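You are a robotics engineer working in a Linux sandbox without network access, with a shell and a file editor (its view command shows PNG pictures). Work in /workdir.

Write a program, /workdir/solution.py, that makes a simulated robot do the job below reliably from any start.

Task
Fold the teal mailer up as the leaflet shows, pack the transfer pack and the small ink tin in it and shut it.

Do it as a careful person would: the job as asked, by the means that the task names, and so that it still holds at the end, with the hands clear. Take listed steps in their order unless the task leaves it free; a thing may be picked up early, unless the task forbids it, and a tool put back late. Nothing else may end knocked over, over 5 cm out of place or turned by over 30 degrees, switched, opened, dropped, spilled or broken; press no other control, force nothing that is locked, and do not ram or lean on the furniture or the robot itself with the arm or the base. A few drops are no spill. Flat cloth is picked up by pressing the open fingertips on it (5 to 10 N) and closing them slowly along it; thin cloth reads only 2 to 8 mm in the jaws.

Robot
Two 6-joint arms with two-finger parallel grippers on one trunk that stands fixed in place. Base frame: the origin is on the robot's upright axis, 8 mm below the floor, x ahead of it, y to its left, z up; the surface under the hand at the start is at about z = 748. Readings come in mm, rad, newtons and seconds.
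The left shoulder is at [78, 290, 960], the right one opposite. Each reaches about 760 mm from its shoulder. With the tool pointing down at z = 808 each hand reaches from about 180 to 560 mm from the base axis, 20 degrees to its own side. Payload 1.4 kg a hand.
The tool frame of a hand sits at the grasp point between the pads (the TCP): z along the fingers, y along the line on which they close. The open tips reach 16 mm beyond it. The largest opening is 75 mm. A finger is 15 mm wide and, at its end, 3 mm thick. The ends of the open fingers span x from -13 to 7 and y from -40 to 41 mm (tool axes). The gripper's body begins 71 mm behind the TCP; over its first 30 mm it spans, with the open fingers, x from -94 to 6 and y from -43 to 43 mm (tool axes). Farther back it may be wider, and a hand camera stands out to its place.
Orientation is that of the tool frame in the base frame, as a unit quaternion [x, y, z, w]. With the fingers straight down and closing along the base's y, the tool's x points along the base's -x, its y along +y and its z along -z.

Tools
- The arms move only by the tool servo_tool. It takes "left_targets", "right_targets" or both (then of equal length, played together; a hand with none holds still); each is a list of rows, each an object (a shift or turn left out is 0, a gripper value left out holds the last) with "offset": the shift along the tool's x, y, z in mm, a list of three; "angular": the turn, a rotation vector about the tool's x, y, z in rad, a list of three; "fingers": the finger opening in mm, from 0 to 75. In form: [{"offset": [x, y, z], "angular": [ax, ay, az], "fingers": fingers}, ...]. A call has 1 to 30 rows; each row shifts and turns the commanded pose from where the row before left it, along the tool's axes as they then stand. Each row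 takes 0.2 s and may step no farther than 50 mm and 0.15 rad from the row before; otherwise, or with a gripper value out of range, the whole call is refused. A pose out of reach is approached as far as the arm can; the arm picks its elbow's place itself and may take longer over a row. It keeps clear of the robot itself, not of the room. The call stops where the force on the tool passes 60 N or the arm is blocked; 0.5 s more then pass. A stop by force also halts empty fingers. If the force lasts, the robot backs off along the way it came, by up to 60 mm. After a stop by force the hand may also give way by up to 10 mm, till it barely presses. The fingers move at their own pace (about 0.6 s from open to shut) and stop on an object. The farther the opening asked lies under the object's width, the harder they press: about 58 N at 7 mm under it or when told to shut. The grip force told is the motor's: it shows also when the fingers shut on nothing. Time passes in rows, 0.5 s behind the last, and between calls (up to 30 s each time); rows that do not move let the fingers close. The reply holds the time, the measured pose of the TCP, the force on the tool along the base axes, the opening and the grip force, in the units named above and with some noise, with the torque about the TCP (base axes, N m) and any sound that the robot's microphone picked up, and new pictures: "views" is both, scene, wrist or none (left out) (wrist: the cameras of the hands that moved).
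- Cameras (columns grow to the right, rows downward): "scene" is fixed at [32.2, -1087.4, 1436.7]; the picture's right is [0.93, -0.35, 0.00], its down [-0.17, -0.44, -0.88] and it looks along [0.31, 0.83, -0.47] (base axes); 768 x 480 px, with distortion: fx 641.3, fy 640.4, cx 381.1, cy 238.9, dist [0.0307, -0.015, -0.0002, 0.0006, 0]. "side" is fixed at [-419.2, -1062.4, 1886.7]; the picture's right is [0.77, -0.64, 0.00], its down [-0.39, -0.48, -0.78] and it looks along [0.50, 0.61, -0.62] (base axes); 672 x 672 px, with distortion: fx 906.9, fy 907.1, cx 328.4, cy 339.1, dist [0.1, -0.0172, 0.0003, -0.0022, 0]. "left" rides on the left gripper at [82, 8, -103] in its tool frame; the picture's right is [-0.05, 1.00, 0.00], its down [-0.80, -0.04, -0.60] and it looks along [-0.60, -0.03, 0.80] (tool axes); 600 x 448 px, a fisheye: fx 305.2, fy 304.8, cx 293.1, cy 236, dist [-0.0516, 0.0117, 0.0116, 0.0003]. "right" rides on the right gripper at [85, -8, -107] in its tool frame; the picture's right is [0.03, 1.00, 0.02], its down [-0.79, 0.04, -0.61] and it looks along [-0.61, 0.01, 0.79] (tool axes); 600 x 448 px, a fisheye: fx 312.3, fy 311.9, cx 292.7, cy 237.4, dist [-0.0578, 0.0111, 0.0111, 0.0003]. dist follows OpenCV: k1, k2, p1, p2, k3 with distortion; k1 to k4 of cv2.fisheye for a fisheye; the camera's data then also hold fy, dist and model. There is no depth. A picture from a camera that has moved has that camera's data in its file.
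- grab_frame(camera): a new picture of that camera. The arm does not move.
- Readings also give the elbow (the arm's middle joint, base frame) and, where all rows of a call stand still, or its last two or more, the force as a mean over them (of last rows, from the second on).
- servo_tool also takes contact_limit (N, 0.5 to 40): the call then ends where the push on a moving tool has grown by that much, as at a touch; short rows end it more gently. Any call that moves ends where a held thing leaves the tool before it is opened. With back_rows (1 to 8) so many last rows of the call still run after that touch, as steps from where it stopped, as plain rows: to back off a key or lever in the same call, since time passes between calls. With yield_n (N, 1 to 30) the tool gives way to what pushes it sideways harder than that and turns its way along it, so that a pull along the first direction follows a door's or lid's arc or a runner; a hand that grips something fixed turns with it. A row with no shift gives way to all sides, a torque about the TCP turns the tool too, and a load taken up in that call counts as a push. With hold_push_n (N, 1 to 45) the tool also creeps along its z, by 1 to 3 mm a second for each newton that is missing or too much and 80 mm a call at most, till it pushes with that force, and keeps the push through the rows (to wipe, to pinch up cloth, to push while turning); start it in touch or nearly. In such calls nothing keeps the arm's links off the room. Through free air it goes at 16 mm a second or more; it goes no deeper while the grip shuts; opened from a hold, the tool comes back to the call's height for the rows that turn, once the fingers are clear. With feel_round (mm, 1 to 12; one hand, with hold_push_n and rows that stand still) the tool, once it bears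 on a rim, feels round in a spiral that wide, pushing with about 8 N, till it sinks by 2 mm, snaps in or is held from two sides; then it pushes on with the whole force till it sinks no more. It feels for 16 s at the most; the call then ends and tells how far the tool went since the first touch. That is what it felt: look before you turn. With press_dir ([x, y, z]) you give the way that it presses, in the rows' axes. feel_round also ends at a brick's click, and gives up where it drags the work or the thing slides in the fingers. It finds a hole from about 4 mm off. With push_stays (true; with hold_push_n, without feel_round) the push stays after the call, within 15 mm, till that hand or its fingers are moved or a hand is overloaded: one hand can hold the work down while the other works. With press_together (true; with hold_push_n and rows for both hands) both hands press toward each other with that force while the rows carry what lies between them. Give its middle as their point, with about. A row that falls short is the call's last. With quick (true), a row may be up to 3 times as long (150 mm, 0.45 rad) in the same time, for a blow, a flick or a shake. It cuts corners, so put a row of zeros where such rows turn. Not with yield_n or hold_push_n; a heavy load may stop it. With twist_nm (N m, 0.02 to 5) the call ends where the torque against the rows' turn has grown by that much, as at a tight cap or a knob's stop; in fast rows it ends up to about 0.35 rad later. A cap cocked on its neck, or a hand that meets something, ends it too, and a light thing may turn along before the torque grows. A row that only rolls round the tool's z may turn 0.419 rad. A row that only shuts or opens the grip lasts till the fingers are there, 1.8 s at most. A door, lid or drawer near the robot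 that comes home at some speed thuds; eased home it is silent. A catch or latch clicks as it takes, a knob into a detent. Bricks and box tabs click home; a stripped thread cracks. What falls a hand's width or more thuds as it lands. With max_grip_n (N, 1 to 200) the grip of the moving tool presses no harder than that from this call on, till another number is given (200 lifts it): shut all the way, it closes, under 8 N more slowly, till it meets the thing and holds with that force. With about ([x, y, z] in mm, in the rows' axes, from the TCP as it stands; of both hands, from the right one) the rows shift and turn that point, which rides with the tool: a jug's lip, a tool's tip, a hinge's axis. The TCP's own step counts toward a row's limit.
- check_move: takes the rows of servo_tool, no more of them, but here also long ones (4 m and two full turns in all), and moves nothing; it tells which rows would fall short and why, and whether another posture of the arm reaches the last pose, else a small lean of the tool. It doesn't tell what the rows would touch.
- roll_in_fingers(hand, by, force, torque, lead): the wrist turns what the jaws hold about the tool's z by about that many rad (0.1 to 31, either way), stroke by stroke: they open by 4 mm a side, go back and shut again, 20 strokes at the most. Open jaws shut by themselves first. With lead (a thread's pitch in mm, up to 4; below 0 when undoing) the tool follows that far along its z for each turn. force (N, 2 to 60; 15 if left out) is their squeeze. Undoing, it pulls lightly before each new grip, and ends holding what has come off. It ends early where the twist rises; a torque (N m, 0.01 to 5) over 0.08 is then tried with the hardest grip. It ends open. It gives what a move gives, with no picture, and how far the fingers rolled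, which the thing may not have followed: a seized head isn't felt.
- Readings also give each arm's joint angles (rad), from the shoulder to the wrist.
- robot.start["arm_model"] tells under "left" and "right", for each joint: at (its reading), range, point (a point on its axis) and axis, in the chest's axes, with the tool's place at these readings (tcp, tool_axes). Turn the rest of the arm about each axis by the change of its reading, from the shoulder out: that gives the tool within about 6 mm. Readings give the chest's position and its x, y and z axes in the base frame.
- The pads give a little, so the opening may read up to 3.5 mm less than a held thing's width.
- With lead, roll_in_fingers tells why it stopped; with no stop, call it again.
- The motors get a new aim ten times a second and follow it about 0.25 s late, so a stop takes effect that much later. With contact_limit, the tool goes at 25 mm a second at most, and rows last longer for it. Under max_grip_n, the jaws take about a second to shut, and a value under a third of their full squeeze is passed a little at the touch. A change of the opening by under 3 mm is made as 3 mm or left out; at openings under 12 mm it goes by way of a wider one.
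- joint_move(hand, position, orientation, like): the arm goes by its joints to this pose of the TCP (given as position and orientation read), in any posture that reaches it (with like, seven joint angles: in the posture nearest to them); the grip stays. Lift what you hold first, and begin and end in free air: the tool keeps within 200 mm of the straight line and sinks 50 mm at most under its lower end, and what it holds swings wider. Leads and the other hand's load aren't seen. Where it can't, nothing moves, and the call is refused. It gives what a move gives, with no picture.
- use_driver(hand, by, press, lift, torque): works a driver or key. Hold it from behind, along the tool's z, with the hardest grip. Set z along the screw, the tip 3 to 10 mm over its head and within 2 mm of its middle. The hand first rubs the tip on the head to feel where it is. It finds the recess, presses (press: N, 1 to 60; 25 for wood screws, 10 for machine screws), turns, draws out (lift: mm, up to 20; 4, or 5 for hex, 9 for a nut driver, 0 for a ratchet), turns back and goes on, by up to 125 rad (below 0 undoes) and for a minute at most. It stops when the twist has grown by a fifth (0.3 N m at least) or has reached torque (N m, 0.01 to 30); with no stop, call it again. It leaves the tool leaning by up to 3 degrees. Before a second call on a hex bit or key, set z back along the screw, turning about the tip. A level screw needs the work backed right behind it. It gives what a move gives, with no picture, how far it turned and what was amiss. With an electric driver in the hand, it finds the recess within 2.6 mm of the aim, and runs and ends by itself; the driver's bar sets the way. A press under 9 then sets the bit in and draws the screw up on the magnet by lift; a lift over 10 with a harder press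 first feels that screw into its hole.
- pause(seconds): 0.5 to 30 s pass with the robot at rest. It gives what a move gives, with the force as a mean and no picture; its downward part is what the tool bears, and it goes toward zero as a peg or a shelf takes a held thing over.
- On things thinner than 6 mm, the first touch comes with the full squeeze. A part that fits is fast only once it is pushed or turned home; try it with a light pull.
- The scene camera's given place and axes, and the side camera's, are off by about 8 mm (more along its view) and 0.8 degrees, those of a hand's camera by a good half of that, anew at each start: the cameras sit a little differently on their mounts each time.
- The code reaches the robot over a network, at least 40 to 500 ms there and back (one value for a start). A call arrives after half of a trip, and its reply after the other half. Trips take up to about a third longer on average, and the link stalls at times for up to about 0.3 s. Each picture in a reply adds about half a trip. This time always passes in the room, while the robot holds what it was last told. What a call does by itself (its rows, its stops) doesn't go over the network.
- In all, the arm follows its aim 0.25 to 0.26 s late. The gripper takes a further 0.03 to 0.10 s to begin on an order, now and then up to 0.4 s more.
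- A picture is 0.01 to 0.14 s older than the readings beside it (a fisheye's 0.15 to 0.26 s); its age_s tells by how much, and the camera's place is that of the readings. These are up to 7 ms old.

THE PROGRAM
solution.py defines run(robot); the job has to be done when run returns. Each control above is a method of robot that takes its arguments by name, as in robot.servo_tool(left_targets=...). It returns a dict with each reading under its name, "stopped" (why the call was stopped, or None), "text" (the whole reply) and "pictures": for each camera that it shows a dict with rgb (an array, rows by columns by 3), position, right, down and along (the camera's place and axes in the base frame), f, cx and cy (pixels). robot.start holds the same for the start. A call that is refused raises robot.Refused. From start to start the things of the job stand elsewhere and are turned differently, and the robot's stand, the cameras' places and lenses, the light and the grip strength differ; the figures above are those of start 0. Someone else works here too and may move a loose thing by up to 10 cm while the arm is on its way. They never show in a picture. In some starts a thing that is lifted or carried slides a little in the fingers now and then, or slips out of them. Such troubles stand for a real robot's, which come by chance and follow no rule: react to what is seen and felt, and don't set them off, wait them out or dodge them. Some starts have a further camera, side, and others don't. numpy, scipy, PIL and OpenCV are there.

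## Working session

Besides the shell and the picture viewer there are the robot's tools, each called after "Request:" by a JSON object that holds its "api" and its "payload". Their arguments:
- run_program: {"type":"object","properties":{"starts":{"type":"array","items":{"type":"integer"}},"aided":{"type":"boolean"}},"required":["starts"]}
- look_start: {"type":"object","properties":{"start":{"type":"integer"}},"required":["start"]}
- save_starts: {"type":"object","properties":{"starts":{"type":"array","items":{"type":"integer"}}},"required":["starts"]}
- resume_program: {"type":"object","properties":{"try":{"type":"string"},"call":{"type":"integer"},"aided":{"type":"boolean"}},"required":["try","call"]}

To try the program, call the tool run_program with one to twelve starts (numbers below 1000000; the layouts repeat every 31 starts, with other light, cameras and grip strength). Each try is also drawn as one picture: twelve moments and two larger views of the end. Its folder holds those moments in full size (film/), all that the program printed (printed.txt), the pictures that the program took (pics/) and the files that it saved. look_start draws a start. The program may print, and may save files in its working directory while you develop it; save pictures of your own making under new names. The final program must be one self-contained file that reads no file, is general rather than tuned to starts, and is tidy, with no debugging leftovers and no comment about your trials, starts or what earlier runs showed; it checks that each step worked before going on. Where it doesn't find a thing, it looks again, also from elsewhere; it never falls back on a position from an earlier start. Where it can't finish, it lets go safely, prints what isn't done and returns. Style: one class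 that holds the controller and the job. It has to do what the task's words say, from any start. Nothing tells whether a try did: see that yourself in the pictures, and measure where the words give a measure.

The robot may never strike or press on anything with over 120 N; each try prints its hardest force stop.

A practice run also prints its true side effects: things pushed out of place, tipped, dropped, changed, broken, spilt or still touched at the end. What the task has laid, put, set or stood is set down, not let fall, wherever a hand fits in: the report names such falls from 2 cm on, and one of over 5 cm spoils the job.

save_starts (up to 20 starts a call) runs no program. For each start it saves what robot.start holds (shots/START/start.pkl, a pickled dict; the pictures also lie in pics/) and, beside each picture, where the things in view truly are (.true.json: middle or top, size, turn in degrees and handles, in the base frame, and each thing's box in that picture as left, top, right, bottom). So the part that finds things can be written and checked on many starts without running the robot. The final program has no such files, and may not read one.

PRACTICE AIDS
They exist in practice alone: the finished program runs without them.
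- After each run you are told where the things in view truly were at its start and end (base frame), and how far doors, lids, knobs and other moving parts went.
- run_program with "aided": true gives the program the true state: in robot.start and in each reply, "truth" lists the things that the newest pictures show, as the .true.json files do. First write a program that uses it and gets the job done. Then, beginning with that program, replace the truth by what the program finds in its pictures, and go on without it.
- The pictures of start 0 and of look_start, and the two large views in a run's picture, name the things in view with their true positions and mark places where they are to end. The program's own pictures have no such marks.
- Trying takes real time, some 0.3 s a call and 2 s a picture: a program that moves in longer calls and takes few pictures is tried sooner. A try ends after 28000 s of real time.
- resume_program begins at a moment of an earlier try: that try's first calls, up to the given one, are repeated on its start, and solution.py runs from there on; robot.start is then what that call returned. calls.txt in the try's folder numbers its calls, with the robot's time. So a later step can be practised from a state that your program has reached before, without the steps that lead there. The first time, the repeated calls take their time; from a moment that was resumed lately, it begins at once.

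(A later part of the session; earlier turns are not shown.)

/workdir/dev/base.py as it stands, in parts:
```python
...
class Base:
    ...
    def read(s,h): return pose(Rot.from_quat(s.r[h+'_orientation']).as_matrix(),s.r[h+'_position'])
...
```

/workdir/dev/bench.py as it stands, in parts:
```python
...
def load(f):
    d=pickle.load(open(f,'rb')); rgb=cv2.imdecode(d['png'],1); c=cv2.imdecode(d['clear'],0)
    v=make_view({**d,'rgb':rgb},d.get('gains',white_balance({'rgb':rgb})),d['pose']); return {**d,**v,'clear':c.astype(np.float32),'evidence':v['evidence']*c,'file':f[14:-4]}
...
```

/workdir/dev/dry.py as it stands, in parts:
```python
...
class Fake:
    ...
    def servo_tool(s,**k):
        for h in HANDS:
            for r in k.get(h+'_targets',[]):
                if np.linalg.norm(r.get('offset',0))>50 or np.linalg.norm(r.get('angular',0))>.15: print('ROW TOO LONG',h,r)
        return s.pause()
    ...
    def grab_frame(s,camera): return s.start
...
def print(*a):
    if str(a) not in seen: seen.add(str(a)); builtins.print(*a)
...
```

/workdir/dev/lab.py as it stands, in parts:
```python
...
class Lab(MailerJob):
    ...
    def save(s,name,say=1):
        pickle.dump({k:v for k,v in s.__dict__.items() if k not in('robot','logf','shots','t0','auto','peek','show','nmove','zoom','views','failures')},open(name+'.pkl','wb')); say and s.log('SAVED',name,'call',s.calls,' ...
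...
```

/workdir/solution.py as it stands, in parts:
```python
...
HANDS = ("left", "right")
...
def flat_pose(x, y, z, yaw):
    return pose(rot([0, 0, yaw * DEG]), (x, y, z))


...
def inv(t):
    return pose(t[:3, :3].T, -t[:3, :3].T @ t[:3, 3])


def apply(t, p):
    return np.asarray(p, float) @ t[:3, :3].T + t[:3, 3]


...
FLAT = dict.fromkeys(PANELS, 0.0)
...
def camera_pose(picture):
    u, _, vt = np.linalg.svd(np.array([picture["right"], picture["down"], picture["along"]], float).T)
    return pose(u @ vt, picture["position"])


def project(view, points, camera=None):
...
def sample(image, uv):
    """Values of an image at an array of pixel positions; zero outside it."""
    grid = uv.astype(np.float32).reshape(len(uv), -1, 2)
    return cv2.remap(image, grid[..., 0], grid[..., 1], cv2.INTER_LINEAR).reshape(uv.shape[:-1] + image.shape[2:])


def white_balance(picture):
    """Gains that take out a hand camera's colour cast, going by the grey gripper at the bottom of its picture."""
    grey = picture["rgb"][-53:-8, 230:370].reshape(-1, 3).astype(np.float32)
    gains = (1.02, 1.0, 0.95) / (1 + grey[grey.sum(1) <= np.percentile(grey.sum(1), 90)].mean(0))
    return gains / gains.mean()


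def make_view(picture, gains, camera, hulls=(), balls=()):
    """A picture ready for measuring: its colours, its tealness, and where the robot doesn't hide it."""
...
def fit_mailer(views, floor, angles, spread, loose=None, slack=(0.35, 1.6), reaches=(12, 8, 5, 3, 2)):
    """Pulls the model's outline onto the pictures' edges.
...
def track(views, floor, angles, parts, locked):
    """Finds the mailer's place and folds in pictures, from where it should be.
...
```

View /workdir/v/a.png

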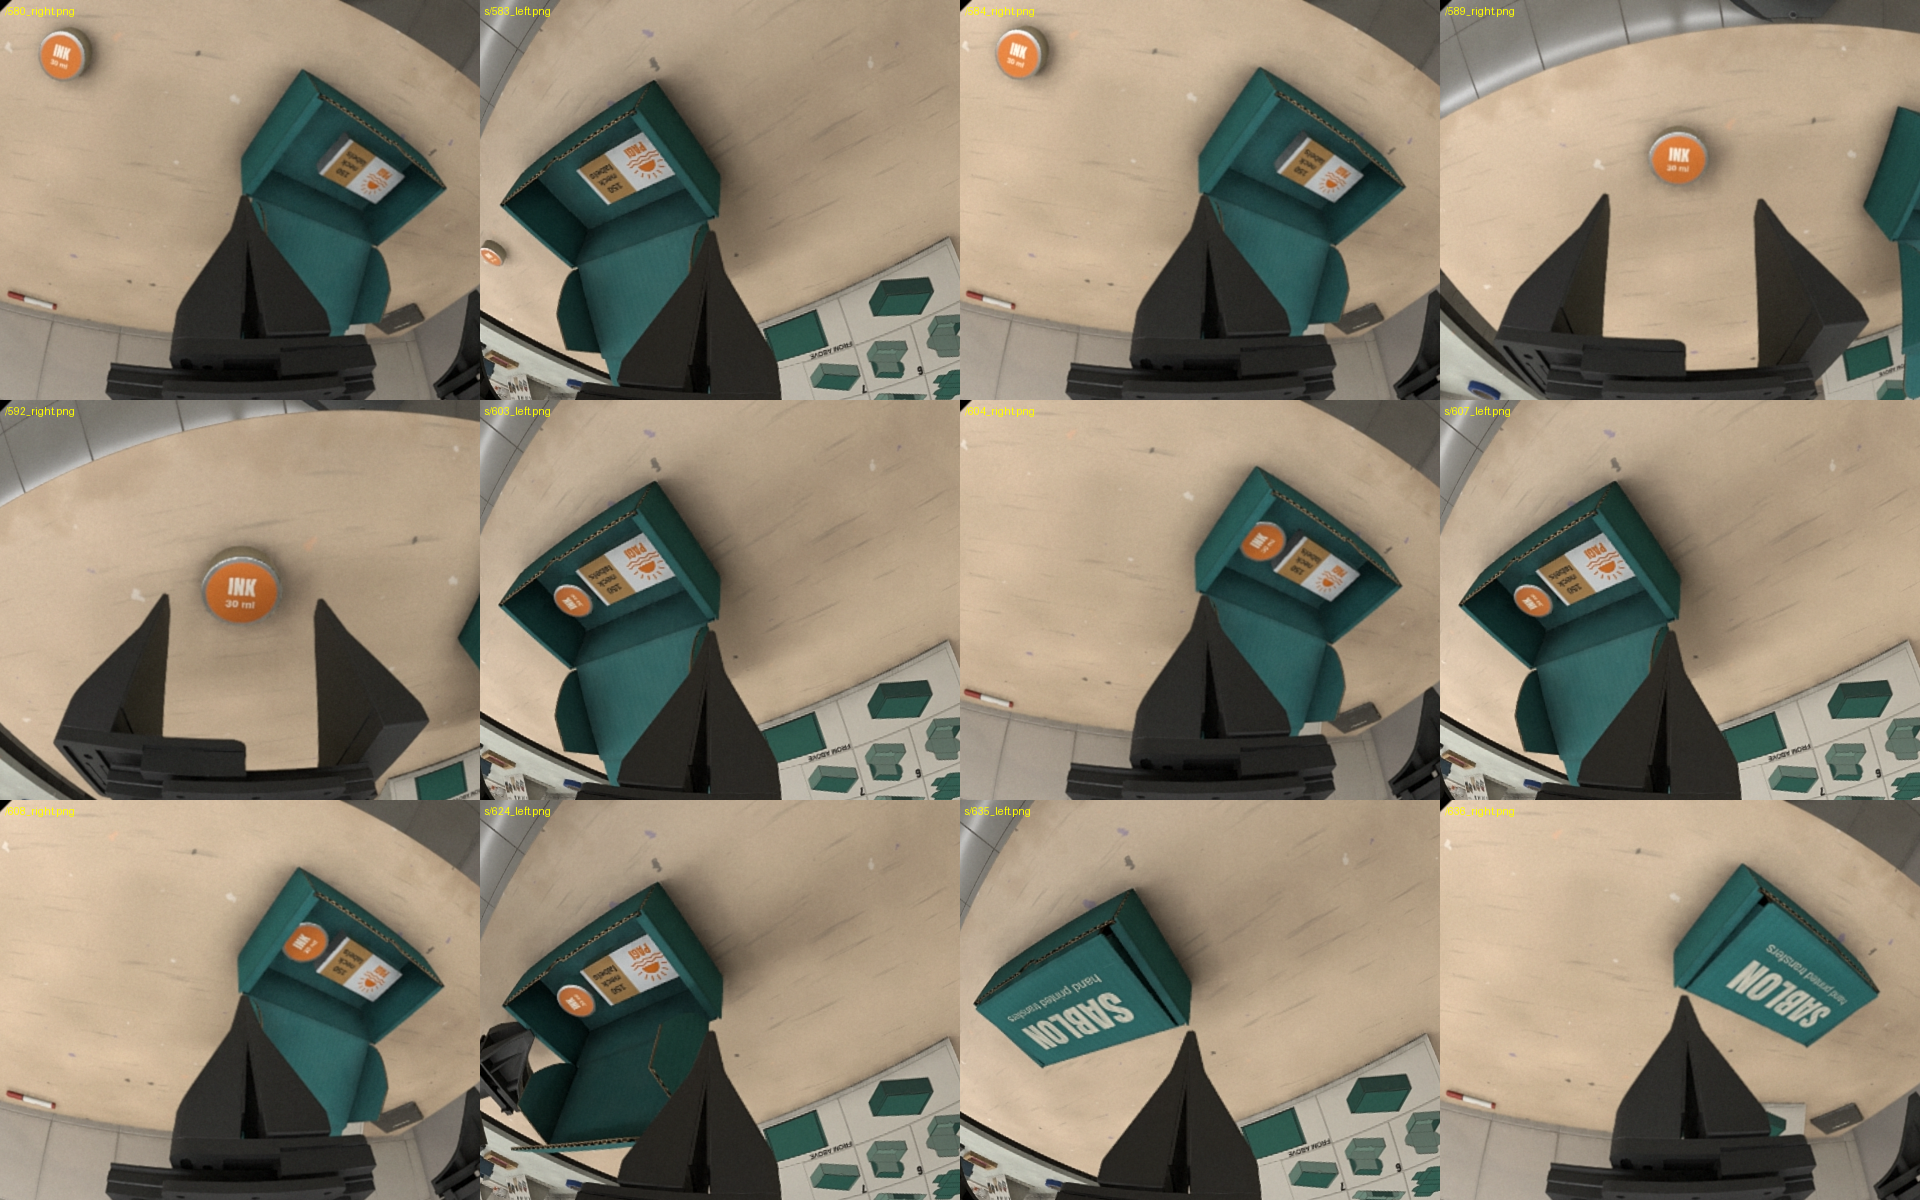

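```bash
cd /workdir; grep -n "def measure" -A32 solution.py; grep -n "def view" -A10 solution.py; grep -n -i "click\|def refit\|def track\|def follow\|FOLD_CHOICES" solution.py; cat > /tmp/m.py <<'E'
import json,glob,sys
sys.path.insert(0,'/workdir')
from solution import *
from PIL import Image
def V(f):
    p=json.load(open(f[:-4]+'.json')); p['rgb']=np.array(Image.open(f).convert('RGB'))
    v=make_view(p,white_balance(p),camera_pose(p)); return v
A=dict(FLAT,front=89.4,back=91)
for s in HANDS: A.update({s+' outer':89.6,s+' top':89,s+' inner':90.3,s+' front ear':89.5,s+' back ear':89.5,s+' wing':92})
for st,fl in ((314,(422,-8,743,-95)),(307,(421,-6,747,-95))):
    fs=sorted(glob.glob(f'runs/153_start{st}/pics/*_right.png'))
    F=flat_pose(*fl)
    v=V(fs[-2])
    fit=fit_mailer([v],F,dict(A,lid=-30),[1e-3]*4,loose={'lid':15},slack=(4,25),reaches=(30,22,14,8,5,3,2,2))
    v['pose']=fit['cameras'][0]
    g=np.mgrid[-110:110:0.5,-70:70:0.5,19:20].reshape(3,440,280).transpose(2,1,0)
    im=sample(v['rgb'],project(v,apply(F,g)))
    bright=(im[...,0]>120)
    cols=np.flatnonzero(bright[60:220].sum(0)>25); rows=np.flatnonzero(bright[:,40:250].sum(1)>60)
    print(st,fs[-2],fit['count'],round(fit['share'],2),'x',cols.min()/2-110,cols.max()/2-110,'y',rows.min()/2-70,rows.max()/2-70)
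E
timeout 60 python3 /tmp/m.py
```

```text
1172:    def measure(self, hands, parts, earlier=()):
1173-        """Finds the mailer's place and folds from where the hands are, searching for the named parts."""
1174-        self.settle()
1175-        self.views = [*earlier, *map(self.view, hands)]
1176-        fit = track(self.views, self.floor, self.angles, parts, self.locked)
1177-        if fit["share"] < 0.6 or fit["count"] < 30:
1178-            raise RuntimeError("the mailer isn't where it was")
1179-        self.floor, self.angles = fit["floor"], fit["angles"]
1180-
1181-    def calibrate(self):
1182-        """Shows each hand's camera the flat blank from postures like those of the work."""
1183-        postures = [((150, -40, 120), (-90, 40, 0)), ((130, 90, 140), (-70, 55, -30)), ((70, 40, 200), (-60, 30, -70)),
1184-                    ((60, 20, 150), (-10, 45, -90)), ((70, -10, 110), (25, 10, -60)), ((40, 0, 130), (-10, 25, 0)),
1185-                    ((-10, -40, 130), (-130, 20, 0)), ((80, -70, 110), (-90, 0, 0))]
1186-        for hand in HANDS:
1187-            self.park(OTHER[hand])
1188-            for point, tool in postures:
1189-                self.go(hand, self.stance(hand, point, aim(*tool)), slack=40)
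1190-                self.settle()
1191-                self.sight(hand)
1192-
1193-    # ---------------------------------------------------------- the pack and the tin
1194-
1195-    def table(self):
1196-        return self.floor[2, 3] - HALF_CARD
1197-
1198-    def reaches(self, hand, *stances):
1199-        farther = shift(*(-5 * heading(self.homeward(hand, stances[0].pose[:3, 3])[0])))
1200-        return all(self.solve(hand, farther @ stance.pose, self.easy_posture(hand, stance))[1] < 1 for stance in stances)
1201-
1202-    def spot(self, views):
1203-        """Notes where the pack and the tin lie, by the pictures that agree and see them from nearest."""
1204-        def possible(name, point):
1047:    def view(self, name):
1048-        """A new picture from a hand that rests in free air, with the arms masked out. The arm's droop is learnt too."""
1049-        picture = self.robot.grab_frame(camera=name)["pictures"][name]
1050-        if np.linalg.norm((forward(self.chain[name], self.aimed[name])[0] - self.read_pose(name))[:3, 3]) > 18:
1051-            self.catch_up(name)
1052-        self.droop[name] += 0.2 * np.clip(self.aimed[name] - self.joints(name), -0.015, 0.015)
1053-        hulls, balls = [], []
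1054-        for hand in HANDS:
1055-            q, errors = self.joints(hand), self.errors[hand]
1056-            hulls += [apply(self.tip(hand), finger_hull(side, self.width(hand))) for side in (-1, 1)]
1057-            arm = arm_balls(self.chain[hand], q + joint_error(self.chain[hand], errors, q))
601:def fold_choices():
616:FOLD_CHOICES = fold_choices()
651:    creases, choices = FOLD_CHOICES[part]
669:def track(views, floor, angles, parts, locked):
690:                     and any(fit["hits"][name] < 0.6 * fit["due"][name] - 3 for name in FOLD_CHOICES[part][0])]
699:    free = [part for part, (creases, _) in FOLD_CHOICES.items() if locked.isdisjoint(creases)]
857:        self.clicks, self.retries, self.leeway, self.lid_gap = 0, 0, LEEWAY, np.inf
957:            self.clicks += str(self.reply.get("heard")).count("click")
1696:        self.angles.update(zip(FOLD_CHOICES[f"{hand} wall"][0], (44.0, 2.0, 2.0)))
1721:        """Presses on a squeezed side wall with the palm, harder and harder till its tabs click. The fingers only guide it."""
1729:            if self.clicks >= 2:
1754:        self.clicks = 0
1761:        outer, top, inner = (self.angles[name] for name in FOLD_CHOICES[f"{hand} wall"][0])
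1765:        """Rolls a side wall over the ears till its tabs click, while the other hand holds the box."""
1775:            if self.rolled(hand) and (self.clicks >= 2 or (pressed and rolls >= 3)):
1785:            elif np.dot([self.angles[name] for name in FOLD_CHOICES[f"{hand} wall"][0]], (1, 0.5, 0.5)) < 30:
1977:        for turn, named in ((40, parts), (10, parts), (45, FOLD_CHOICES), (-25, FOLD_CHOICES)):
314 runs/153_start314/pics/608_right.png 170 0.65 x -84.5 73.5 y -70.0 27.5
307 runs/153_start307/pics/557_right.png 183 0.65 x -80.0 74.0 y -27.5 25.5
```

```bash
cd /workdir; sed -n 601,712p solution.py; cat > /tmp/m2.py <<'E'
exec(open('/tmp/m.py').read().split('for st,fl')[0])
for st,fl,lid in ((314,(422,-8,743,-95),83.7),(307,(421,-6,747,-95),91.3),(301,(420,-10,740,-93),91.3),(304,(417,-9,745,-89),91.3),(311,(433,-4,742,-94),91.3)):
    F=flat_pose(*fl); out=[]; ends=[]
    for h in HANDS:
        fs=sorted(glob.glob(f'runs/153_start{st}/pics/*_{h}.png'))
        v=V(fs[-2 if h=='right' else -3])
        fit=fit_mailer([v],F,dict(A,lid=-30),[1e-3]*4,loose={'lid':15},slack=(4,25),reaches=(30,22,14,8,5,3,2,2))
        d=inv(v['pose'])@fit['cameras'][0]
        v['pose']=fit['cameras'][0]
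        g=np.mgrid[-110:110:0.5,-50:50:0.5,19:20].reshape(3,440,200).transpose(2,1,0)
        im=sample(v['rgb'],project(v,apply(F,g))).clip(0,255).astype(np.uint8).copy()
        for x in (-85,25,89): im[:,(x+110)*2]=(255,255,0)
        out.append(im)
        e=V(fs[-1]); e['pose']=e['pose']@d
        f2=fit_mailer([e],F,dict(A,lid=lid,tuck=88),[1e-3]*4,slack=(1,10),reaches=(14,8,5,3,2,2))
        e['pose']=f2['cameras'][0]; ends.append(e)
    locked={f'{h} {p}' for h in HANDS for p in ('outer','top','inner','front ear','back ear')}|{'front','back'}
    t=track(ends,F@flat_pose(2,1,0,0.5),dict(A,lid=90,tuck=90),['lid'],locked)
    print(st,'true',lid,'seen',round(t['angles']['lid'],1),round(t['share'],2))
    np.save(f'/tmp/o{st}.npy',np.hstack(out))
Image.fromarray(np.vstack([np.load(f'/tmp/o{s}.npy') for s in (314,307,301,304,311)])).save('v/b.png')
E
timeout 100 python3 /tmp/m2.py
```

```text
def fold_choices():
    """For each part of the mailer: its creases, and the sets of angles at which it may be found."""
    rolled = np.array([(0, 0, 0), (26, 0, 0), (44, 14, 0), (48, 36, 14), (50, 50, 52), (70, 60, 80), (90, 72, 90), (90, 88, 92)])
    rolling = np.concatenate([np.linspace(a, b, 6, endpoint=False) for a, b in zip(rolled, rolled[1:])]
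                             + [rolled[-1:], np.mgrid[20:53:4, 0:41:10, 1:2].reshape(3, -1).T, np.mgrid[46:55:4, 28:45:8, 60:73:6].reshape(3, -1).T])
    backs = np.r_[np.mgrid[0:1, 0:91:6, -60:31:6].reshape(3, -1).T, np.mgrid[6:13:6, 24:55:6, -48:1:6].reshape(3, -1).T]
    lids = np.r_[np.mgrid[-58:91:4, -30:81:10].reshape(2, -1).T, np.mgrid[62:91:4, 90:121:10].reshape(2, -1).T]
    choices = {"back": (["floor", "back", "lid"], backs), "front": (["front"], np.c_[0:120:3]), "lid": (["lid", "tuck"], lids)}
    for side in HANDS:
        choices[f"{side} wall"] = ([f"{side} {part}" for part in ("outer", "top", "inner")], rolling)
        for flap, least in (("front ear", -66), ("back ear", 0), ("wing", 0)):
            choices[f"{side} {flap}"] = ([f"{side} {flap}"], np.c_[least:115:3])
    return choices


FOLD_CHOICES = fold_choices()
PANEL_RIMS = [np.c_[np.linspace(o, np.roll(o, -1, 0), 4, endpoint=False, axis=1).reshape(-1, 2), np.zeros(4 * len(o))]
              for _, _, _, o in PANELS.values()]


def cover(views, floor, angles):
    """How well the model's silhouette covers the teal in the pictures and nothing else, with no card under the table."""
    rims = [apply(t, rim) for t, rim in zip(panel_poses(floor, angles).values(), PANEL_RIMS)]
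    total = 2 * min(0.0, np.concatenate(rims)[:, 2].min() - floor[2, 3] + 3) * (abs(angles["floor"]) < 3)
    for view in views:
        evidence = view["evidence"][::2, ::2]
        mask = np.zeros(evidence.shape, np.uint8)
        for corners in np.split((project(view, np.concatenate(rims)) * 8).astype(np.int32), np.cumsum([len(r) for r in rims[:-1]])):
            cv2.fillPoly(mask, [corners], 1, shift=4)
        total += evidence[mask > 0].sum() / 12
    return total


def search_floor(views, floor, angles):
    """The rough place of a mailer that has been pushed."""
    def climb(place):
        best = cover(views, place, angles)
        for step in (40, 40, 40, 20, 20, 20, 10, 10, 10, 5, 5):
            for x, y, yaw in step * np.r_[np.eye(3), -np.eye(3)] * (1, 1, 0.4):
                other = place @ flat_pose(x, y, 0, yaw)
                score = cover(views, other, angles)
                if score > best:
                    best, place = score, other
        return best, place

    return max((climb(floor @ flat_pose(0, 0, 0, yaw)) for yaw in (0, -40, 40)), key=lambda found: found[0])[1]


def search_fold(views, floor, angles, part, doubt):
    """The angles of one part that suit the pictures best; those expected, unless the pictures outweigh the doubt."""
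    creases, choices = FOLD_CHOICES[part]
    numbers = np.flatnonzero(np.isin(EDGE_PANEL, [list(PANELS).index(name) for name in creases]))

    def edges(bent):
        total = 0.0
        for view in views:
            _, _, uv, normal, kind = outline_in(view, panel_poses(floor, bent), numbers)
            total += (np.isfinite(find_edges(view, uv, normal, kind, 2)) - np.where(kind == SHADE_STEP, 0.3, 0.45)).sum()
        return total

    expected = [angles[name] for name in creases]
    options = [{**angles, **dict(zip(creases, choice))} for choice in [expected, *choices]]
    surprise = doubt * np.r_[0, 2 + 0.03 * np.abs(choices - expected).max(1)]
    scores = np.array([cover(views, floor, bent) for bent in options]) - surprise
    likely = [k for k in np.argsort(-scores)[:50] if scores[k] > scores.max() - 40]
    return options[max(likely, key=lambda k: scores[k] + edges(options[k]))]


def track(views, floor, angles, parts, locked):
    """Finds the mailer's place and folds in pictures, from where it should be.

    The named parts may be at any angle; the locked creases don't move.
    """
    def fitted(place, bent, reaches=(8, 5, 3, 2, 2)):
        loose = {name: 2.5 for name, angle in bent.items() if abs(angle) > 4 and name not in locked}
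        return fit_mailer(views, place, bent, (6, 6, 1e-3, 3), loose, reaches=reaches)

    def merit(fit):
        return fit["count"] * fit["share"]

    def searched(place, bent):
        fit = fitted(place, bent, (12, 7, 4, 2))
        place = fit["floor"] if fit["share"] > 0.45 else place
        for part in free:
            if part in parts:
                bent = search_fold(views, place, bent, part, 1)
        fit = fitted(place, bent)
        for _ in range(2):
            amiss = [part for part in free if (part in parts or len(views) > 1 or fit["share"] < 0.75)
                     and any(fit["hits"][name] < 0.6 * fit["due"][name] - 3 for name in FOLD_CHOICES[part][0])]
            if not amiss:
                break
            place = fit["floor"] if fit["share"] > 0.45 else place
            for part in amiss:
                bent = search_fold(views, place, bent, part, 1 if part in parts else 4)
            fit = max(fit, fitted(place, bent), key=merit)
        return fit

    free = [part for part, (creases, _) in FOLD_CHOICES.items() if locked.isdisjoint(creases)]
    best = searched(floor, angles)
    for _ in range(2):
        if best["share"] < 0.75:
            floor = search_floor(views, floor, angles)
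            other = searched(floor, angles)
            best, angles = max(best, other, key=merit), other["angles"]
    return best


# ------------------------------------------------------------------ sliding the flat blank

MIDDLE = shift(y=55)                                  # of the smallest circle round the blank
RIM = EDGE_POINT[np.linalg.norm(EDGE_POINT - MIDDLE[:3, 3], axis=1) > 190][::4]
314 true 83.7 seen 86.4 0.91
307 true 91.3 seen 90.5 0.94
301 true 91.3 seen 84.9 0.86
304 true 91.3 seen 88.7 0.94
311 true 91.3 seen 85.3 0.89
```

View /workdir/v/b.png

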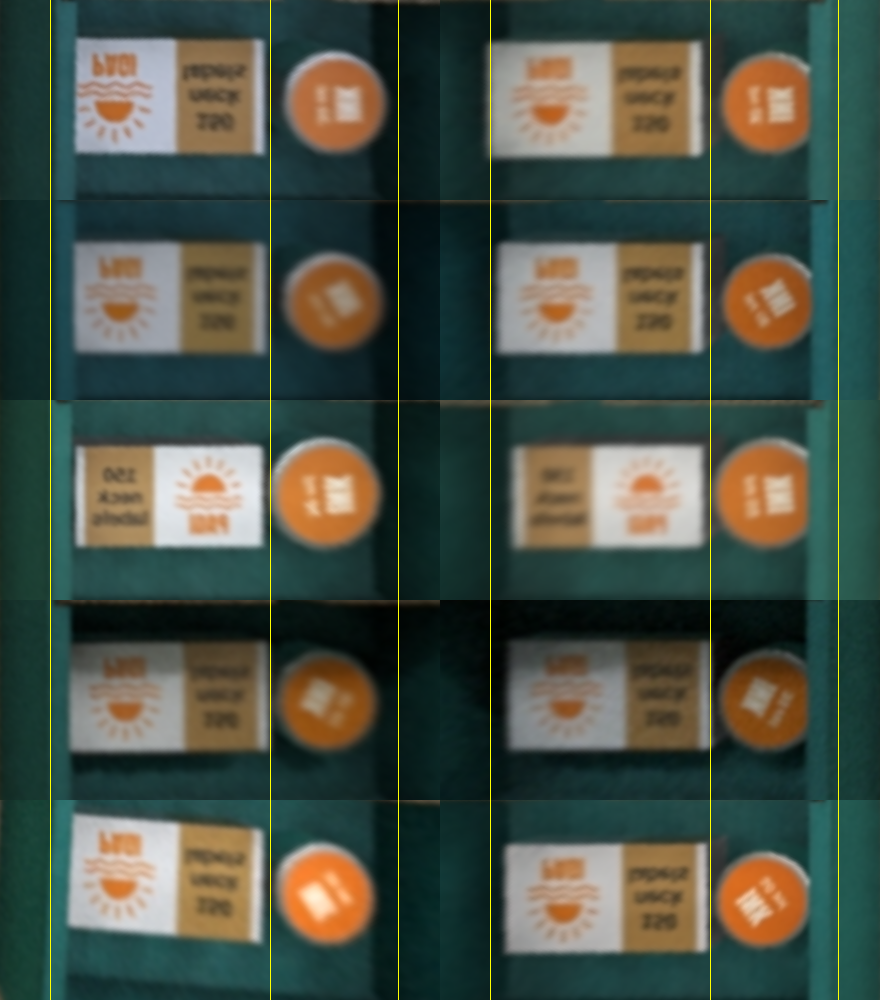

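```bash
cd /workdir; cp solution.py dev/old/fallback3.py; cat > solution.py <<'E'
import numpy as np
from scipy.spatial.transform import Rotation
def run(robot):
    r=robot.start
    def show(tag,r):
        t=robot.grab_frame(camera="scene").get("truth") or []
        if isinstance(t,dict): t=[x for v in t.values() for x in (v if isinstance(v,list) else [v])]
        keep=[{k:v for k,v in x.items() if k not in('box','size','handles')} for x in t if isinstance(x,dict) and str(x.get('name')).endswith(('mailer lid','pack','left lid wing'))]
        print(tag,r['left_position'],r['left_contact_force'],r.get('heard'),str(keep or t)[:520])
    show('start',r)
    def down(mm,n=3):
        d=Rotation.from_quat(r['left_orientation']).inv().apply([0,0,-mm/n])
        return robot.servo_tool(left_targets=[{'offset':[float(x) for x in d]}]*n+[{'offset':[0,0,0]}]*2)
    for k in range(3):
        r=down(7); show(k,r)
    r=down(-120,8); show('up',r)
E
```

```text
(no output)
```

Request:
{"api": "resume_program", "payload": {"try": "153_start314", "call": 574, "aided": true}}

```text
start 314: the program ran to its end; ended at 1005 s after 9 calls; force stops 0; side effects: none; picture: runs/154_start314/film.png
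truly, at the start (base frame, mm): teal mailer middle [416.0, 43.0, 743.0], turned -126.0 degrees; transfer pack middle [372.0, 454.0, 751.0], turned 76.0 degrees; teal mailer inside top [419.0, 40.0, 744.0], turned -126.0 degrees; small ink tin middle [420.0, -245.0, 751.0], turned 98.0 degrees; teal mailer right wall top middle [317.0, -95.0, 743.0], turned to 0.0 degrees (shut 90.0, open 0.0); teal mailer right outer wall middle [337.0, -67.0, 743.0], turned to 0.0 degrees (shut 90.0, open 0.0); teal mailer right inner wall middle [297.0, -123.0, 743.0], turned to 0.0 degrees (shut 90.0, open 0.0); teal mailer right back ear middle [416.0, -114.0, 743.0], turned to 0.0 degrees (shut 90.0, open 0.0); teal mailer right front ear middle [267.0, -7.0, 743.0], turned to -0.0 degrees (shut 90.0, open 0.0); teal mailer right lid wing middle [499.0, -159.0, 743.0], turned to 0.0 degrees (shut 90.0, open 0.0); teal mailer back wall middle [491.0, -12.0, 743.0], turned to -0.0 degrees (shut 90.0, open 0.0); teal mailer front wall middle [340.0, 97.0, 743.0], turned to 0.0 degrees (shut 90.0, open 0.0); teal mailer lid middle [566.0, -65.0, 743.0], turned to -0.0 degrees (shut 90.0, open 0.0); teal mailer left outer wall middle [494.0, 152.0, 743.0], turned to 0.0 degrees (shut 90.0, open 0.0); teal mailer left back ear middle [564.0, 93.0, 743.0], turned to 0.0 degrees (shut 90.0, open 0.0); teal mailer left front ear middle [415.0, 200.0, 743.0], turned to -0.0 degrees (shut 90.0, open 0.0)
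truly, at the end (base frame, mm): teal mailer middle [403.0, 8.0, 743.0], turned -95.0 degrees; transfer pack middle [405.0, 39.0, 754.0], turned -96.0 degrees; teal mailer inside top [407.0, 7.0, 744.0], turned -95.0 degrees; small ink tin middle [399.0, -49.0, 754.0], turned 172.0 degrees; teal mailer right wall top middle [394.0, -92.0, 806.0], turned to 88.6 degrees (shut 90.0, open 0.0); teal mailer lid middle [404.0, 8.0, 803.0], turned to 91.4 degrees (shut 90.0, open 0.0); teal mailer right outer wall middle [393.0, -95.0, 774.0], turned to 89.6 degrees (shut 90.0, open 0.0); teal mailer right lid wing middle [395.0, -84.0, 780.0], turned to 89.1 degrees (shut 90.0, open 0.0); teal mailer front wall middle [342.0, 14.0, 774.0], turned to 89.4 degrees (shut 90.0, open 0.0); teal mailer right inner wall middle [394.0, -88.0, 775.0], turned to 90.8 degrees (shut 90.0, open 0.0); teal mailer tuck flap middle [345.0, 13.0, 773.0], turned to 88.1 degrees (shut 90.0, open 0.0); teal mailer left wall top middle [413.0, 108.0, 806.0], turned to 89.3 degrees (shut 90.0, open 0.0); teal mailer right back ear middle [427.0, -95.0, 773.0], turned to 89.6 degrees (shut 90.0, open 0.0); teal mailer right front ear middle [360.0, -89.0, 773.0], turned to 89.5 degrees (shut 90.0, open 0.0); teal mailer left lid wing middle [412.0, 97.0, 780.0], turned to 95.2 degrees (shut 90.0, open 0.0); teal mailer left front ear middle [378.0, 111.0, 773.0], turned to 89.5 degrees (shut 90.0, open 0.0)
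truly, parts that move: teal mailer right wall top turns from 90 (shut) to 0 (open) degrees: 0 at the start, 0 to 99.1 on the way, 88.6 at the end; teal mailer right outer wall turns from 90 (shut) to 0 (open) degrees: 0 at the start, 0 to 90.4 on the way, 89.6 at the end; teal mailer right inner wall turns from 90 (shut) to 0 (open) degrees: 0 at the start, 0 to 117.3 on the way, 90.8 at the end; teal mailer right back ear turns from 90 (shut) to 0 (open) degrees: 0 at the start, 0 to 172 on the way, 89.6 at the end; teal mailer right front ear turns from 90 (shut) to 0 (open) degrees: -0 at the start, -78.9 to 160.2 on the way, 89.5 at the end; teal mailer right lid wing turns from 90 (shut) to 0 (open) degrees: 0 at the start, 0 to 172 on the way, 89.1 at the end; teal mailer back wall turns from 90 (shut) to 0 (open) degrees: -0 at the start, -0 to 91.3 on the way, 90.1 at the end; teal mailer front wall turns from 90 (shut) to 0 (open) degrees: 0 at the start, 0 to 161.7 on the way, 89.4 at the end
p_z': [744.0, 763.0]}, {'name': 'teal mailer lid', 'centre': [423.0, -7.0, 803.0], 'moves': 'turns', 'axis': [-0.09, -1.0, 0.0], 'pivot': [483.0, -13.0, 806.0], 'now': 91.3, 'shut_open': [90.0, 0.0]}, {'name': 'teal mailer left lid wing', 'centre': [431.0, 82.0, 780.0], 'moves': 'turns', 'axis': [-1.0, 0.09, -0.04], 'pivot': [433.0, 84.0, 803.0], 'now': 95.2, 'shut_open': [90.0, 0.0]}]
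0 [379.6, 40.0, 806.8] [-1.1, 1.4, 13.8] None [{'name': 'transfer pack', 'centre': [430.0, 21.0, 754.0], 'yaw': -96.0, 'tilt': 0, 'foot_top_z': [744.0, 763.0]}, {'name': 'teal mailer lid', 'centre': [429.0, -11.0, 803.0], 'moves': 'turns', 'axis': [-0.09, -1.0, 0.0], 'pivot': [488.0, -17.0, 806.0], 'now': 91.5, 'shut_open': [90.0, 0.0]}, {'name': 'teal mailer left lid wing', 'centre': [437.0, 78.0, 780.0], 'moves': 'turns', 'axis': [-0.99, 0.09, -0.04], 'pivot': [439.0, 80.0, 803.0], 'now': 95.2, 'shut_open': [90.0, 0.0]}]
1 [384.8, 37.2, 805.4] [-0.8, 1.2, 13.4] None [{'name': 'transfer pack', 'centre': [435.0, 17.0, 754.0], 'yaw': -96.0, 'tilt': 0, 'foot_top_z': [744.0, 763.0]}, {'name': 'teal mailer lid', 'centre': [434.0, -15.0, 803.0], 'moves': 'turns', 'axis': [-0.09, -1.0, 0.0], 'pivot': [494.0, -21.0, 806.0], 'now': 91.5, 'shut_open': [90.0, 0.0]}, {'name': 'teal mailer left lid wing', 'centre': [443.0, 74.0, 780.0], 'moves': 'turns', 'axis': [-0.99, 0.09, -0.04], 'pivot': [445.0, 76.0, 803.0], 'now': 95.2, 'shut_open': [90.0, 0.0]}]
2 [390.2, 33.6, 803.0] [-1.1, 0.9, 13.2] None [{'name': 'transfer pack', 'centre': [442.0, 12.0, 754.0], 'yaw': -96.0, 'tilt': 0, 'foot_top_z': [744.0, 763.0]}, {'name': 'teal mailer lid', 'centre': [440.0, -20.0, 803.0], 'moves': 'turns', 'axis': [-0.1, -1.0, 0.0], 'pivot': [500.0, -26.0, 806.0], 'now': 91.5, 'shut_open': [90.0, 0.0]}, {'name': 'teal mailer left lid wing', 'centre': [449.0, 70.0, 780.0], 'moves': 'turns', 'axis': [-0.99, 0.1, -0.04], 'pivot': [451.0, 71.0, 803.0], 'now': 95.2, 'shut_open': [90.0, 0.0]}]
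up [362.8, 52.5, 867.4] [0.1, -1.3, -0.6] None [{'name': 'transfer pack', 'centre': [405.0, 39.0, 754.0], 'yaw': -96.0, 'tilt': 0, 'foot_top_z': [744.0, 763.0]}, {'name': 'teal mailer lid', 'centre': [404.0, 8.0, 803.0], 'moves': 'turns', 'axis': [-0.09, -1.0, 0.0], 'pivot': [464.0, 2.0, 806.0], 'now': 91.4, 'shut_open': [90.0, 0.0]}, {'name': 'teal mailer left lid wing', 'centre': [412.0, 97.0, 780.0], 'moves': 'turns', 'axis': [-0.99, 0.09, -0.04], 'pivot': [414.0, 99.0, 803.0], 'now': 95.2, 'shut_open': [90.0, 0.0]}]
```

```bash
cd /workdir; cp dev/core.py solution.py
```

```text
(no output)
```

```bash
cd /workdir; head -c 400 runs/154_start314/printed.txt; ls runs/154_start314/pics runs/154_start314/film; cat dev/r8.py; sed -n 850,1046p solution.py; sed -n 1800,1846p solution.py
```

```text
start [373.9, 43.6, 808.7] [-1.0, 1.0, 10.9] None [{'name': 'transfer pack', 'centre': [424.0, 25.0, 754.0], 'yaw': -96.0, 'tilt': 0, 'foot_top_z': [744.0, 763.0]}, {'name': 'teal mailer lid', 'centre': [423.0, -7.0, 803.0], 'moves': 'turns', 'axis': [-0.09, -1.0, 0.0], 'pivot': [483.0, -13.0, 806.0], 'now': 91.3, 'shut_open': [90.0, 0.0]}, {'name': 'teal mailer left lid wing', 'centre': [431.0, 8runs/154_start314/film:
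00_0s.png
01_39s.png
02_86s.png
03_127s.png
04_203s.png
05_286s.png
06_452s.png
07_623s.png
08_773s.png
09_906s.png
10_1001s.png
11_1005s.png

runs/154_start314/pics:
632_scene.json
632_scene.png
634_scene.json
634_scene.png
636_scene.json
636_scene.png
638_scene.json
638_scene.png
640_scene.json
640_scene.png
import sys; sys.path.insert(0,'/workdir/dev')
from lab import *
@guarded
def run(robot):
    s=Lab(robot,open('/workdir/dev/from.txt').read().strip())
    def short(s,name,*a): s.log({'press_lid':f"OFFgap{s.lid_gap:.1f}",'seat_tabs':f"tabs@{getattr(s,'top',0):.0f}"}.get(name,name))
    for n in('set_aside','rake','lift_side','seat_tabs','roll_side','press_side','press_lid','take_back'): traced(n,short)
    go=MailerJob.go
    def g(s,h,*st,**k):
        if k.get('bearing') and st[-1].push.any(): s.top=-st[-1].push[2]
        go(s,h,*st,**k)
    Lab.go=g; s.troubles=0
    try: s.work()
    finally: s.release()
        self.command, self.aimed, self.lag, self.goal = {}, {}, {}, {}
        for hand in HANDS:
            self.take_over(hand)
        self.failures = (RuntimeError, robot.Refused)
        self.views, self.sightings, self.placements, self.things = [], [], [], {}
        self.floor = self.target = self.ground = self.room = self.source = None
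        self.angles, self.locked, self.packed = dict(FLAT), set(), set()
        self.clicks, self.retries, self.leeway, self.lid_gap = 0, 0, LEEWAY, np.inf

    # ---------------------------------------------------------- moving

    def read_pose(self, hand):
        turn = Rotation.from_quat(self.reply[f"{hand}_orientation"]).as_matrix()
        return pose(turn, self.reply[f"{hand}_position"]) @ TIP

    def joints(self, hand):
        free = {**self.chain[hand], "range": self.chain[hand]["range"] + (-1, 1)}
        return inverse(free, self.read_pose(hand), np.array(self.reply[f"{hand}_joint angles"])[JOINTS])[0]

    def tip(self, hand):
        return true_tip(self.chain[hand], self.errors[hand], self.joints(hand))

    def width(self, hand):
        return self.reply[f"{hand}_gripper_width"]

    def take_over(self, hand):
        """Goes on from where the arm has got to."""
        self.command[hand], self.aimed[hand], self.lag[hand] = self.read_pose(hand), self.joints(hand), np.zeros(6)
        self.goal[hand] = Stance(self.tip(hand), self.width(hand), np.zeros(3))

    def catch_up(self, hand):
        """Allows for rows that the robot has cut short, which leave its commanded pose elsewhere than planned."""
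        self.command[hand] = self.read_pose(hand) @ inv(forward(self.chain[hand], self.aimed[hand])[0]) @ self.command[hand]
        self.aimed[hand] = self.joints(hand)

    def stance(self, hand, point, tool, opening=0, finger=0, push=(0, 0, 0), frame=None):
        """A stance given for the right hand in the mailer's frame; the left hand gets its mirror image.

        With finger (1 or -1, along the tool's y) the point is that finger's tip, else the middle.
        """
        mirror = (self.floor if frame is None else frame) @ np.diag([SIDE[hand], 1, 1, 1])
        local = pose(tool, point) @ shift(y=-finger * opening / 2)
        return Stance(mirror @ local @ np.diag([1, SIDE[hand], 1, 1]), opening, mirror[:3, :3] @ push)

    def swung(self, hand, point, turn):
        """A hand's present stance, turned about a point by a rotation vector in degrees; both as for the right hand."""
        mirror, goal = self.floor @ np.diag([SIDE[hand], 1, 1, 1]) @ shift(*point), self.goal[hand]
        return goal._replace(pose=mirror @ pose(rot(np.multiply(turn, DEG)), (0, 0, 0)) @ inv(mirror) @ goal.pose)

    def solve(self, hand, target, q):
        """The motor angles near q that truly put the fingertips at a pose, and by how much they miss it."""
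        chain, errors = self.chain[hand], self.errors[hand]
        error = joint_error(chain, errors, q)
        links, miss = inverse({**chain, "range": chain["range"] + error[:, None]}, inv(twist(errors[10:16])) @ target, q + error)
        return links - joint_error(chain, errors, links - joint_error(chain, errors, links)), miss

    def posture(self, hand, target, near, slack, lead):
        """Motor angles for a pose, with the hand leant by a few degrees if the arm's length or the trunk asks for that."""
        nearly = []
        for lean in sorted(np.linspace(-9, 9, 13), key=abs):
            q, miss = self.solve(hand, pose(rot([0, lean * DEG, 0]) @ target[:3, :3], target[:3, 3]), near)
            if miss <= slack and not meets_trunk(self.chain[hand], q + lead):
                if miss <= 5:
                    return q
                nearly.append((miss + abs(lean), q))
        if not nearly:
            raise RuntimeError(f"the {hand} hand can't reach {target[:3, 3].round()}")
        return min(nearly, key=lambda found: found[0])[1]

    def homeward(self, hand, point):
        """The heading from a point to a hand's shoulder, and how far that is."""
        x, y, _ = self.chain[hand]["point"][0] - point
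        return np.arctan2(y, x) / DEG, np.hypot(x, y)

    def easy_posture(self, hand, stance):
        """Joint angles well within their ranges, with the arm turned toward a stance."""
        chain, home = self.chain[hand], self.homeward(hand, stance.pose[:3, 3])[0]
        easy = pose(aim(home, 15, home), chain["point"][0] * (1, 1, 0) - 380 * heading(home) + 880 * UP)
        return inverse(chain, easy, chain["at"], 60)[0]

    def plan(self, hand, stances, slack, bearing):
        """For each stance a servo row, allowing for the joints' friction and softness, and the arm's state after it."""
        chain, q, lag, command = self.chain[hand], self.aimed[hand], self.lag[hand], self.command[hand]
        (_, opening, push), rows = self.goal[hand], []
        for stance, following in zip(stances, stances[1:] + stances[-1:]):
            before, q = q, self.posture(hand, stance.pose, q, slack, lag + self.droop[hand])
            tip, points, axes = forward(chain, q)
            give = np.cross(axes, apply(tip, (0, 0, -bearing)) - points) / STIFFNESS[:, None]
            lag = np.clip(lag + 2 * (q - before) + 0.5 * give @ (stance.push - push), -FRICTION_LAG, FRICTION_LAG)
            strain = give @ stance.push
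            while np.abs(strain).max() > (0.05 if meets_trunk(chain, q + strain) else MOST_STRAIN):
                strain *= 0.97
            step = TIP @ inv(command) @ forward(chain, q + lag + strain + self.droop[hand])[0] @ inv(TIP)
            step = blend(np.eye(4), step, 1 / max(1, np.linalg.norm(step[:3, 3]) / 49, np.linalg.norm(rotvec(step)) / 0.148))
            command, push = command @ inv(TIP) @ step @ TIP, stance.push
            row, change = {"offset": step[:3, 3].tolist(), "angular": rotvec(step).tolist()}, abs(stance.opening - opening)
            if change >= 4 or (change > 0.5 and following.opening == stance.opening):
                opening = row["fingers"] = float(np.clip(stance.opening, 0, 75))
            rows.append((row, (q, lag, command, stance)))
        return rows

    def play(self, plans, options):
        """Sends the hands' planned rows. Returns how many of them were run and, if not all, why."""
        done, trouble, count = 0, "", max(map(len, plans.values()))
        while done < count and not trouble:
            targets = {f"{hand}_targets": [row for row, _ in plan[done:done + 30]] for hand, plan in plans.items()}
            self.reply = self.robot.servo_tool(**targets, **options)
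            self.clicks += str(self.reply.get("heard")).count("click")
            trouble = self.reply["stopped"] or "; ".join(f"{key}: {why}" for key, why in self.reply.items() if "out of reach" in key)
            last = re.search(r"row (\d+)", trouble)
            done = min(count, done + (int(last[1]) if last else 30))
            for hand, plan in plans.items():
                self.aimed[hand], self.lag[hand], self.command[hand], self.goal[hand] = plan[done - 1][1]
        return done, trouble

    def move(self, paths, step=35, sliding=3, slack=5, bearing=0, **options):
        """Takes one or both hands through their stances, together and on straight lines.

        sliding: how often to go on when the robot stops because card has slid between the fingers;
        slack: by how much the arm may fall short of a pose; bearing: how far behind the fingertips the hand pushes.
        """
        dense = {hand: [self.goal[hand]] for hand in paths}
        for k in range(max(map(len, paths.values()))):
            legs = {hand: (dense[hand][-1], path[min(k, len(path) - 1)]) for hand, path in paths.items()}
            ends = {hand: [unpack(hand, stance) for stance in leg] for hand, leg in legs.items()}
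            count = 1 + int(max(max(np.linalg.norm(d[:3]) / step, (np.linalg.norm(d[3:6]) + abs(d[6]) * DEG) / 0.125,
                                    abs(d[7]) / min(step, 20), np.linalg.norm(d[8:]) / 3)
                                for d in (b - a for a, b in ends.values())))
            for hand, (a, b) in ends.items():
                dense[hand] += [Stance(pose(rot(x[3:6]) @ aim(x[6]), x[:3]), x[7], x[8:])
                                for x in np.linspace(a, b, count + 1)[1:-1]] + [legs[hand][1]]
        done, trouble = self.play({hand: self.plan(hand, stances[1:], slack, bearing) for hand, stances in dense.items()}, options)
        if self.reply["stopped"] and trouble:
            rest = {hand: dense[hand][done:] if hand in paths else [self.goal[hand]] for hand in HANDS}
            for hand in HANDS:
                self.take_over(hand)
            if sliding and "left the tool" in trouble:
                return self.move(rest, step, sliding - 1, slack, bearing)
        elif trouble:
            for hand in paths:
                self.catch_up(hand)
            if all(float(mm) < 10 and float(rad) < 0.1 for mm, rad in re.findall(r"by ([\d.]+) mm and ([\d.]+) rad", trouble)):
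                return self.move({hand: stances[done + 1:] for hand, stances in dense.items()}, step, sliding, slack, bearing)
        if trouble:
            raise RuntimeError(f"a move was cut short ({trouble})")

    def go(self, hand, *stances, **options):
        self.move({hand: stances}, **options)

    def jump(self, hand, stance):
        """Goes to a stance in free air by the joints, which also makes the commanded pose known exactly."""
        q = self.solve(hand, stance.pose, self.easy_posture(hand, stance))[0]
        command = forward(self.chain[hand], q)[0]
        self.reply = self.robot.joint_move(hand=hand, position=(command @ inv(TIP))[:3, 3].tolist(),
                                           orientation=Rotation.from_matrix(command[:3, :3]).as_quat().tolist())
        self.aimed[hand], self.lag[hand], self.command[hand] = q, np.zeros(6), command
        self.goal[hand] = stance._replace(opening=self.goal[hand].opening)

    def lookout(self, hand, turn=25, roll=0):
        """High over the table, by so many degrees toward the other hand, looking away from the shoulder or aside."""
        point = np.array([300, 60, 1000]) + 260 * heading(90 + turn)
        return self.stance(hand, point, aim(turn + roll - 90, 12, turn - 90), frame=FRONT)

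    def travel(self, hand, stance):
        """Goes to a stance in free air by a way that stays high till the hand is nearly over it."""
        home, reach = self.homeward(hand, stance.pose[:3, 3])
        over = max(0, reach - 440) * heading(home) + np.clip((self.goal[hand].pose - stance.pose)[2, 3], 0, 120) * UP
        self.go(hand, *[moved(stance, over)][:int(over[2] > 20)], stance, step=36, slack=120)

    def park(self, hand):
        self.go(hand, self.lookout(hand, 0), slack=80)

    def release(self):
        """Eases off, lets go, and lifts both hands clear of everything, from wherever they have got to."""
        with suppress(*self.failures):
            self.move({hand: [Stance(self.tip(hand), self.goal[hand].opening, np.zeros(3))] for hand in HANDS}, slack=200)
        if self.source:
            with suppress(*self.failures):
                self.put_back()
        for hand in sorted(HANDS, key=lambda h: -self.goal[h].pose[2, 3]):
            self.goal[hand] = self.goal[hand]._replace(opening=self.width(hand))
            opened = self.goal[hand]._replace(opening=min(75, self.width(hand) + 24))
            back = drawn_back(opened, 45)
            with suppress(*self.failures):
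                self.move({hand: [opened, opened, back, raised(back, max(0, 990 - back.pose[2, 3]))]}, 25, slack=200, max_grip_n=200)
            with suppress(*self.failures):
                self.jump(hand, self.lookout(hand, 10))

    def recover(self, trouble):
        print(f"Trying again: {trouble}.")
        self.release()

    # ---------------------------------------------------------- seeing

    def camera(self, hand, q, errors):
        return true_tip(self.chain[hand], errors, q) @ self.mount[hand] @ twist(errors[16:])

    # ---------------------------------------------------------- shutting

    def on_wing(self, hand, lid, lean, opening=0, out=0, press=0):
        tool = aim(-90, lean, -90)
        point = placed("right wing", (126, 200, 0), {"back": 90, "lid": lid, "right wing": 90}) - out * tool[:, 2]
        return self.stance(hand, point, tool, opening, push=-press * UP)

    def on_tuck(self, hand, lid, tuck, opening=0, out=0):
        point = placed("tuck", (25, 262 + out, 0), {"back": 90, "lid": lid, "tuck": tuck})
        return self.stance(hand, point, rot([(lid + tuck) * DEG, 0, 0]) @ aim(0, 22, 0), opening)

    def astride(self, hand, lid, tuck, opening, force=0, slant=0):
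        """Open fingers over the tuck flap's crease. The near tip pushes on the flap, square or at a slant."""
        point = placed("tuck", (20, 287, -2), {"back": 90, "lid": lid, "tuck": tuck})
        tool = rot([max(0, lid - 29) * DEG, 0, 0]) @ aim(0, 36, 0)
        return self.stance(hand, point - 4 * tool[:, 2], tool, opening, 1, rot([(lid + tuck - slant) * DEG, 0, 0]) @ (0, -force, 0))

    def steady(self, hand, force=14):
        """Holds the box down from outside, clear of the lid: one fingertip on a side wall's top, the other against its face."""
        def at(x, z, inward=0, down=0):
            return self.stance(hand, (x, -10, z), tool, 22, -1, (-inward, 0, -down))

        tool = rot([0, 70 * DEG, 0]) @ aim(-90, np.interp(self.floor[0, 3], (400, 520), (15, 40)), -90)
        self.go(hand, at(175, 115), at(125, 56), slack=40)
        self.go(hand, at(103, 55, 0.5), at(102, 53, 0.8), at(102, 45, 1, 3), *[at(103, 45, force / 8, force)] * 2, step=8)
        if (self.tip(hand) - self.goal[hand].pose)[2, 3] < -18:
            raise RuntimeError("the fingers slipped off the side wall")

    def crease_tuck(self, hand):
        """Bends the tuck flap, pinched by one hand, after the other has brought the lid up by its wing."""
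        def wing(lid, *more, **named):
            return self.on_wing(helper, lid, 15 + lid - min(start, -30), *more, **named)

        helper, start, tuck = OTHER[hand], self.angles["lid"], self.angles["tuck"]
        self.pinch(helper, wing(start, 50))
        self.go(helper, *[wing(lid, press=4) for lid in np.linspace(start, 28, 6)], wing(16, press=2), slack=40)
        self.angles.update(back=90, lid=14)
        self.go(hand, self.stance(hand, (150, 20, 250), aim(0, 32, 0), 50), slack=60)
        self.pinch(hand, self.on_tuck(hand, 14, tuck, 50))
        self.withdraw(helper, 50)
        self.steady(helper)
        self.go(hand, *[self.on_tuck(hand, *angles) for angles in ((12, 20), (6, 45), (0, 70), (-20, 100), (-50, 135), (-50, 135),
                                                                   (-25, 100), (0, 78), (14, 70), (3, 67))], slack=25)
        self.angles.update(lid=3, tuck=66)
        free = self.on_tuck(hand, 3, 67, 30, 55)
        self.go(hand, self.on_tuck(hand, 3, 67, 30), free, raised(free, 45), slack=25)
```

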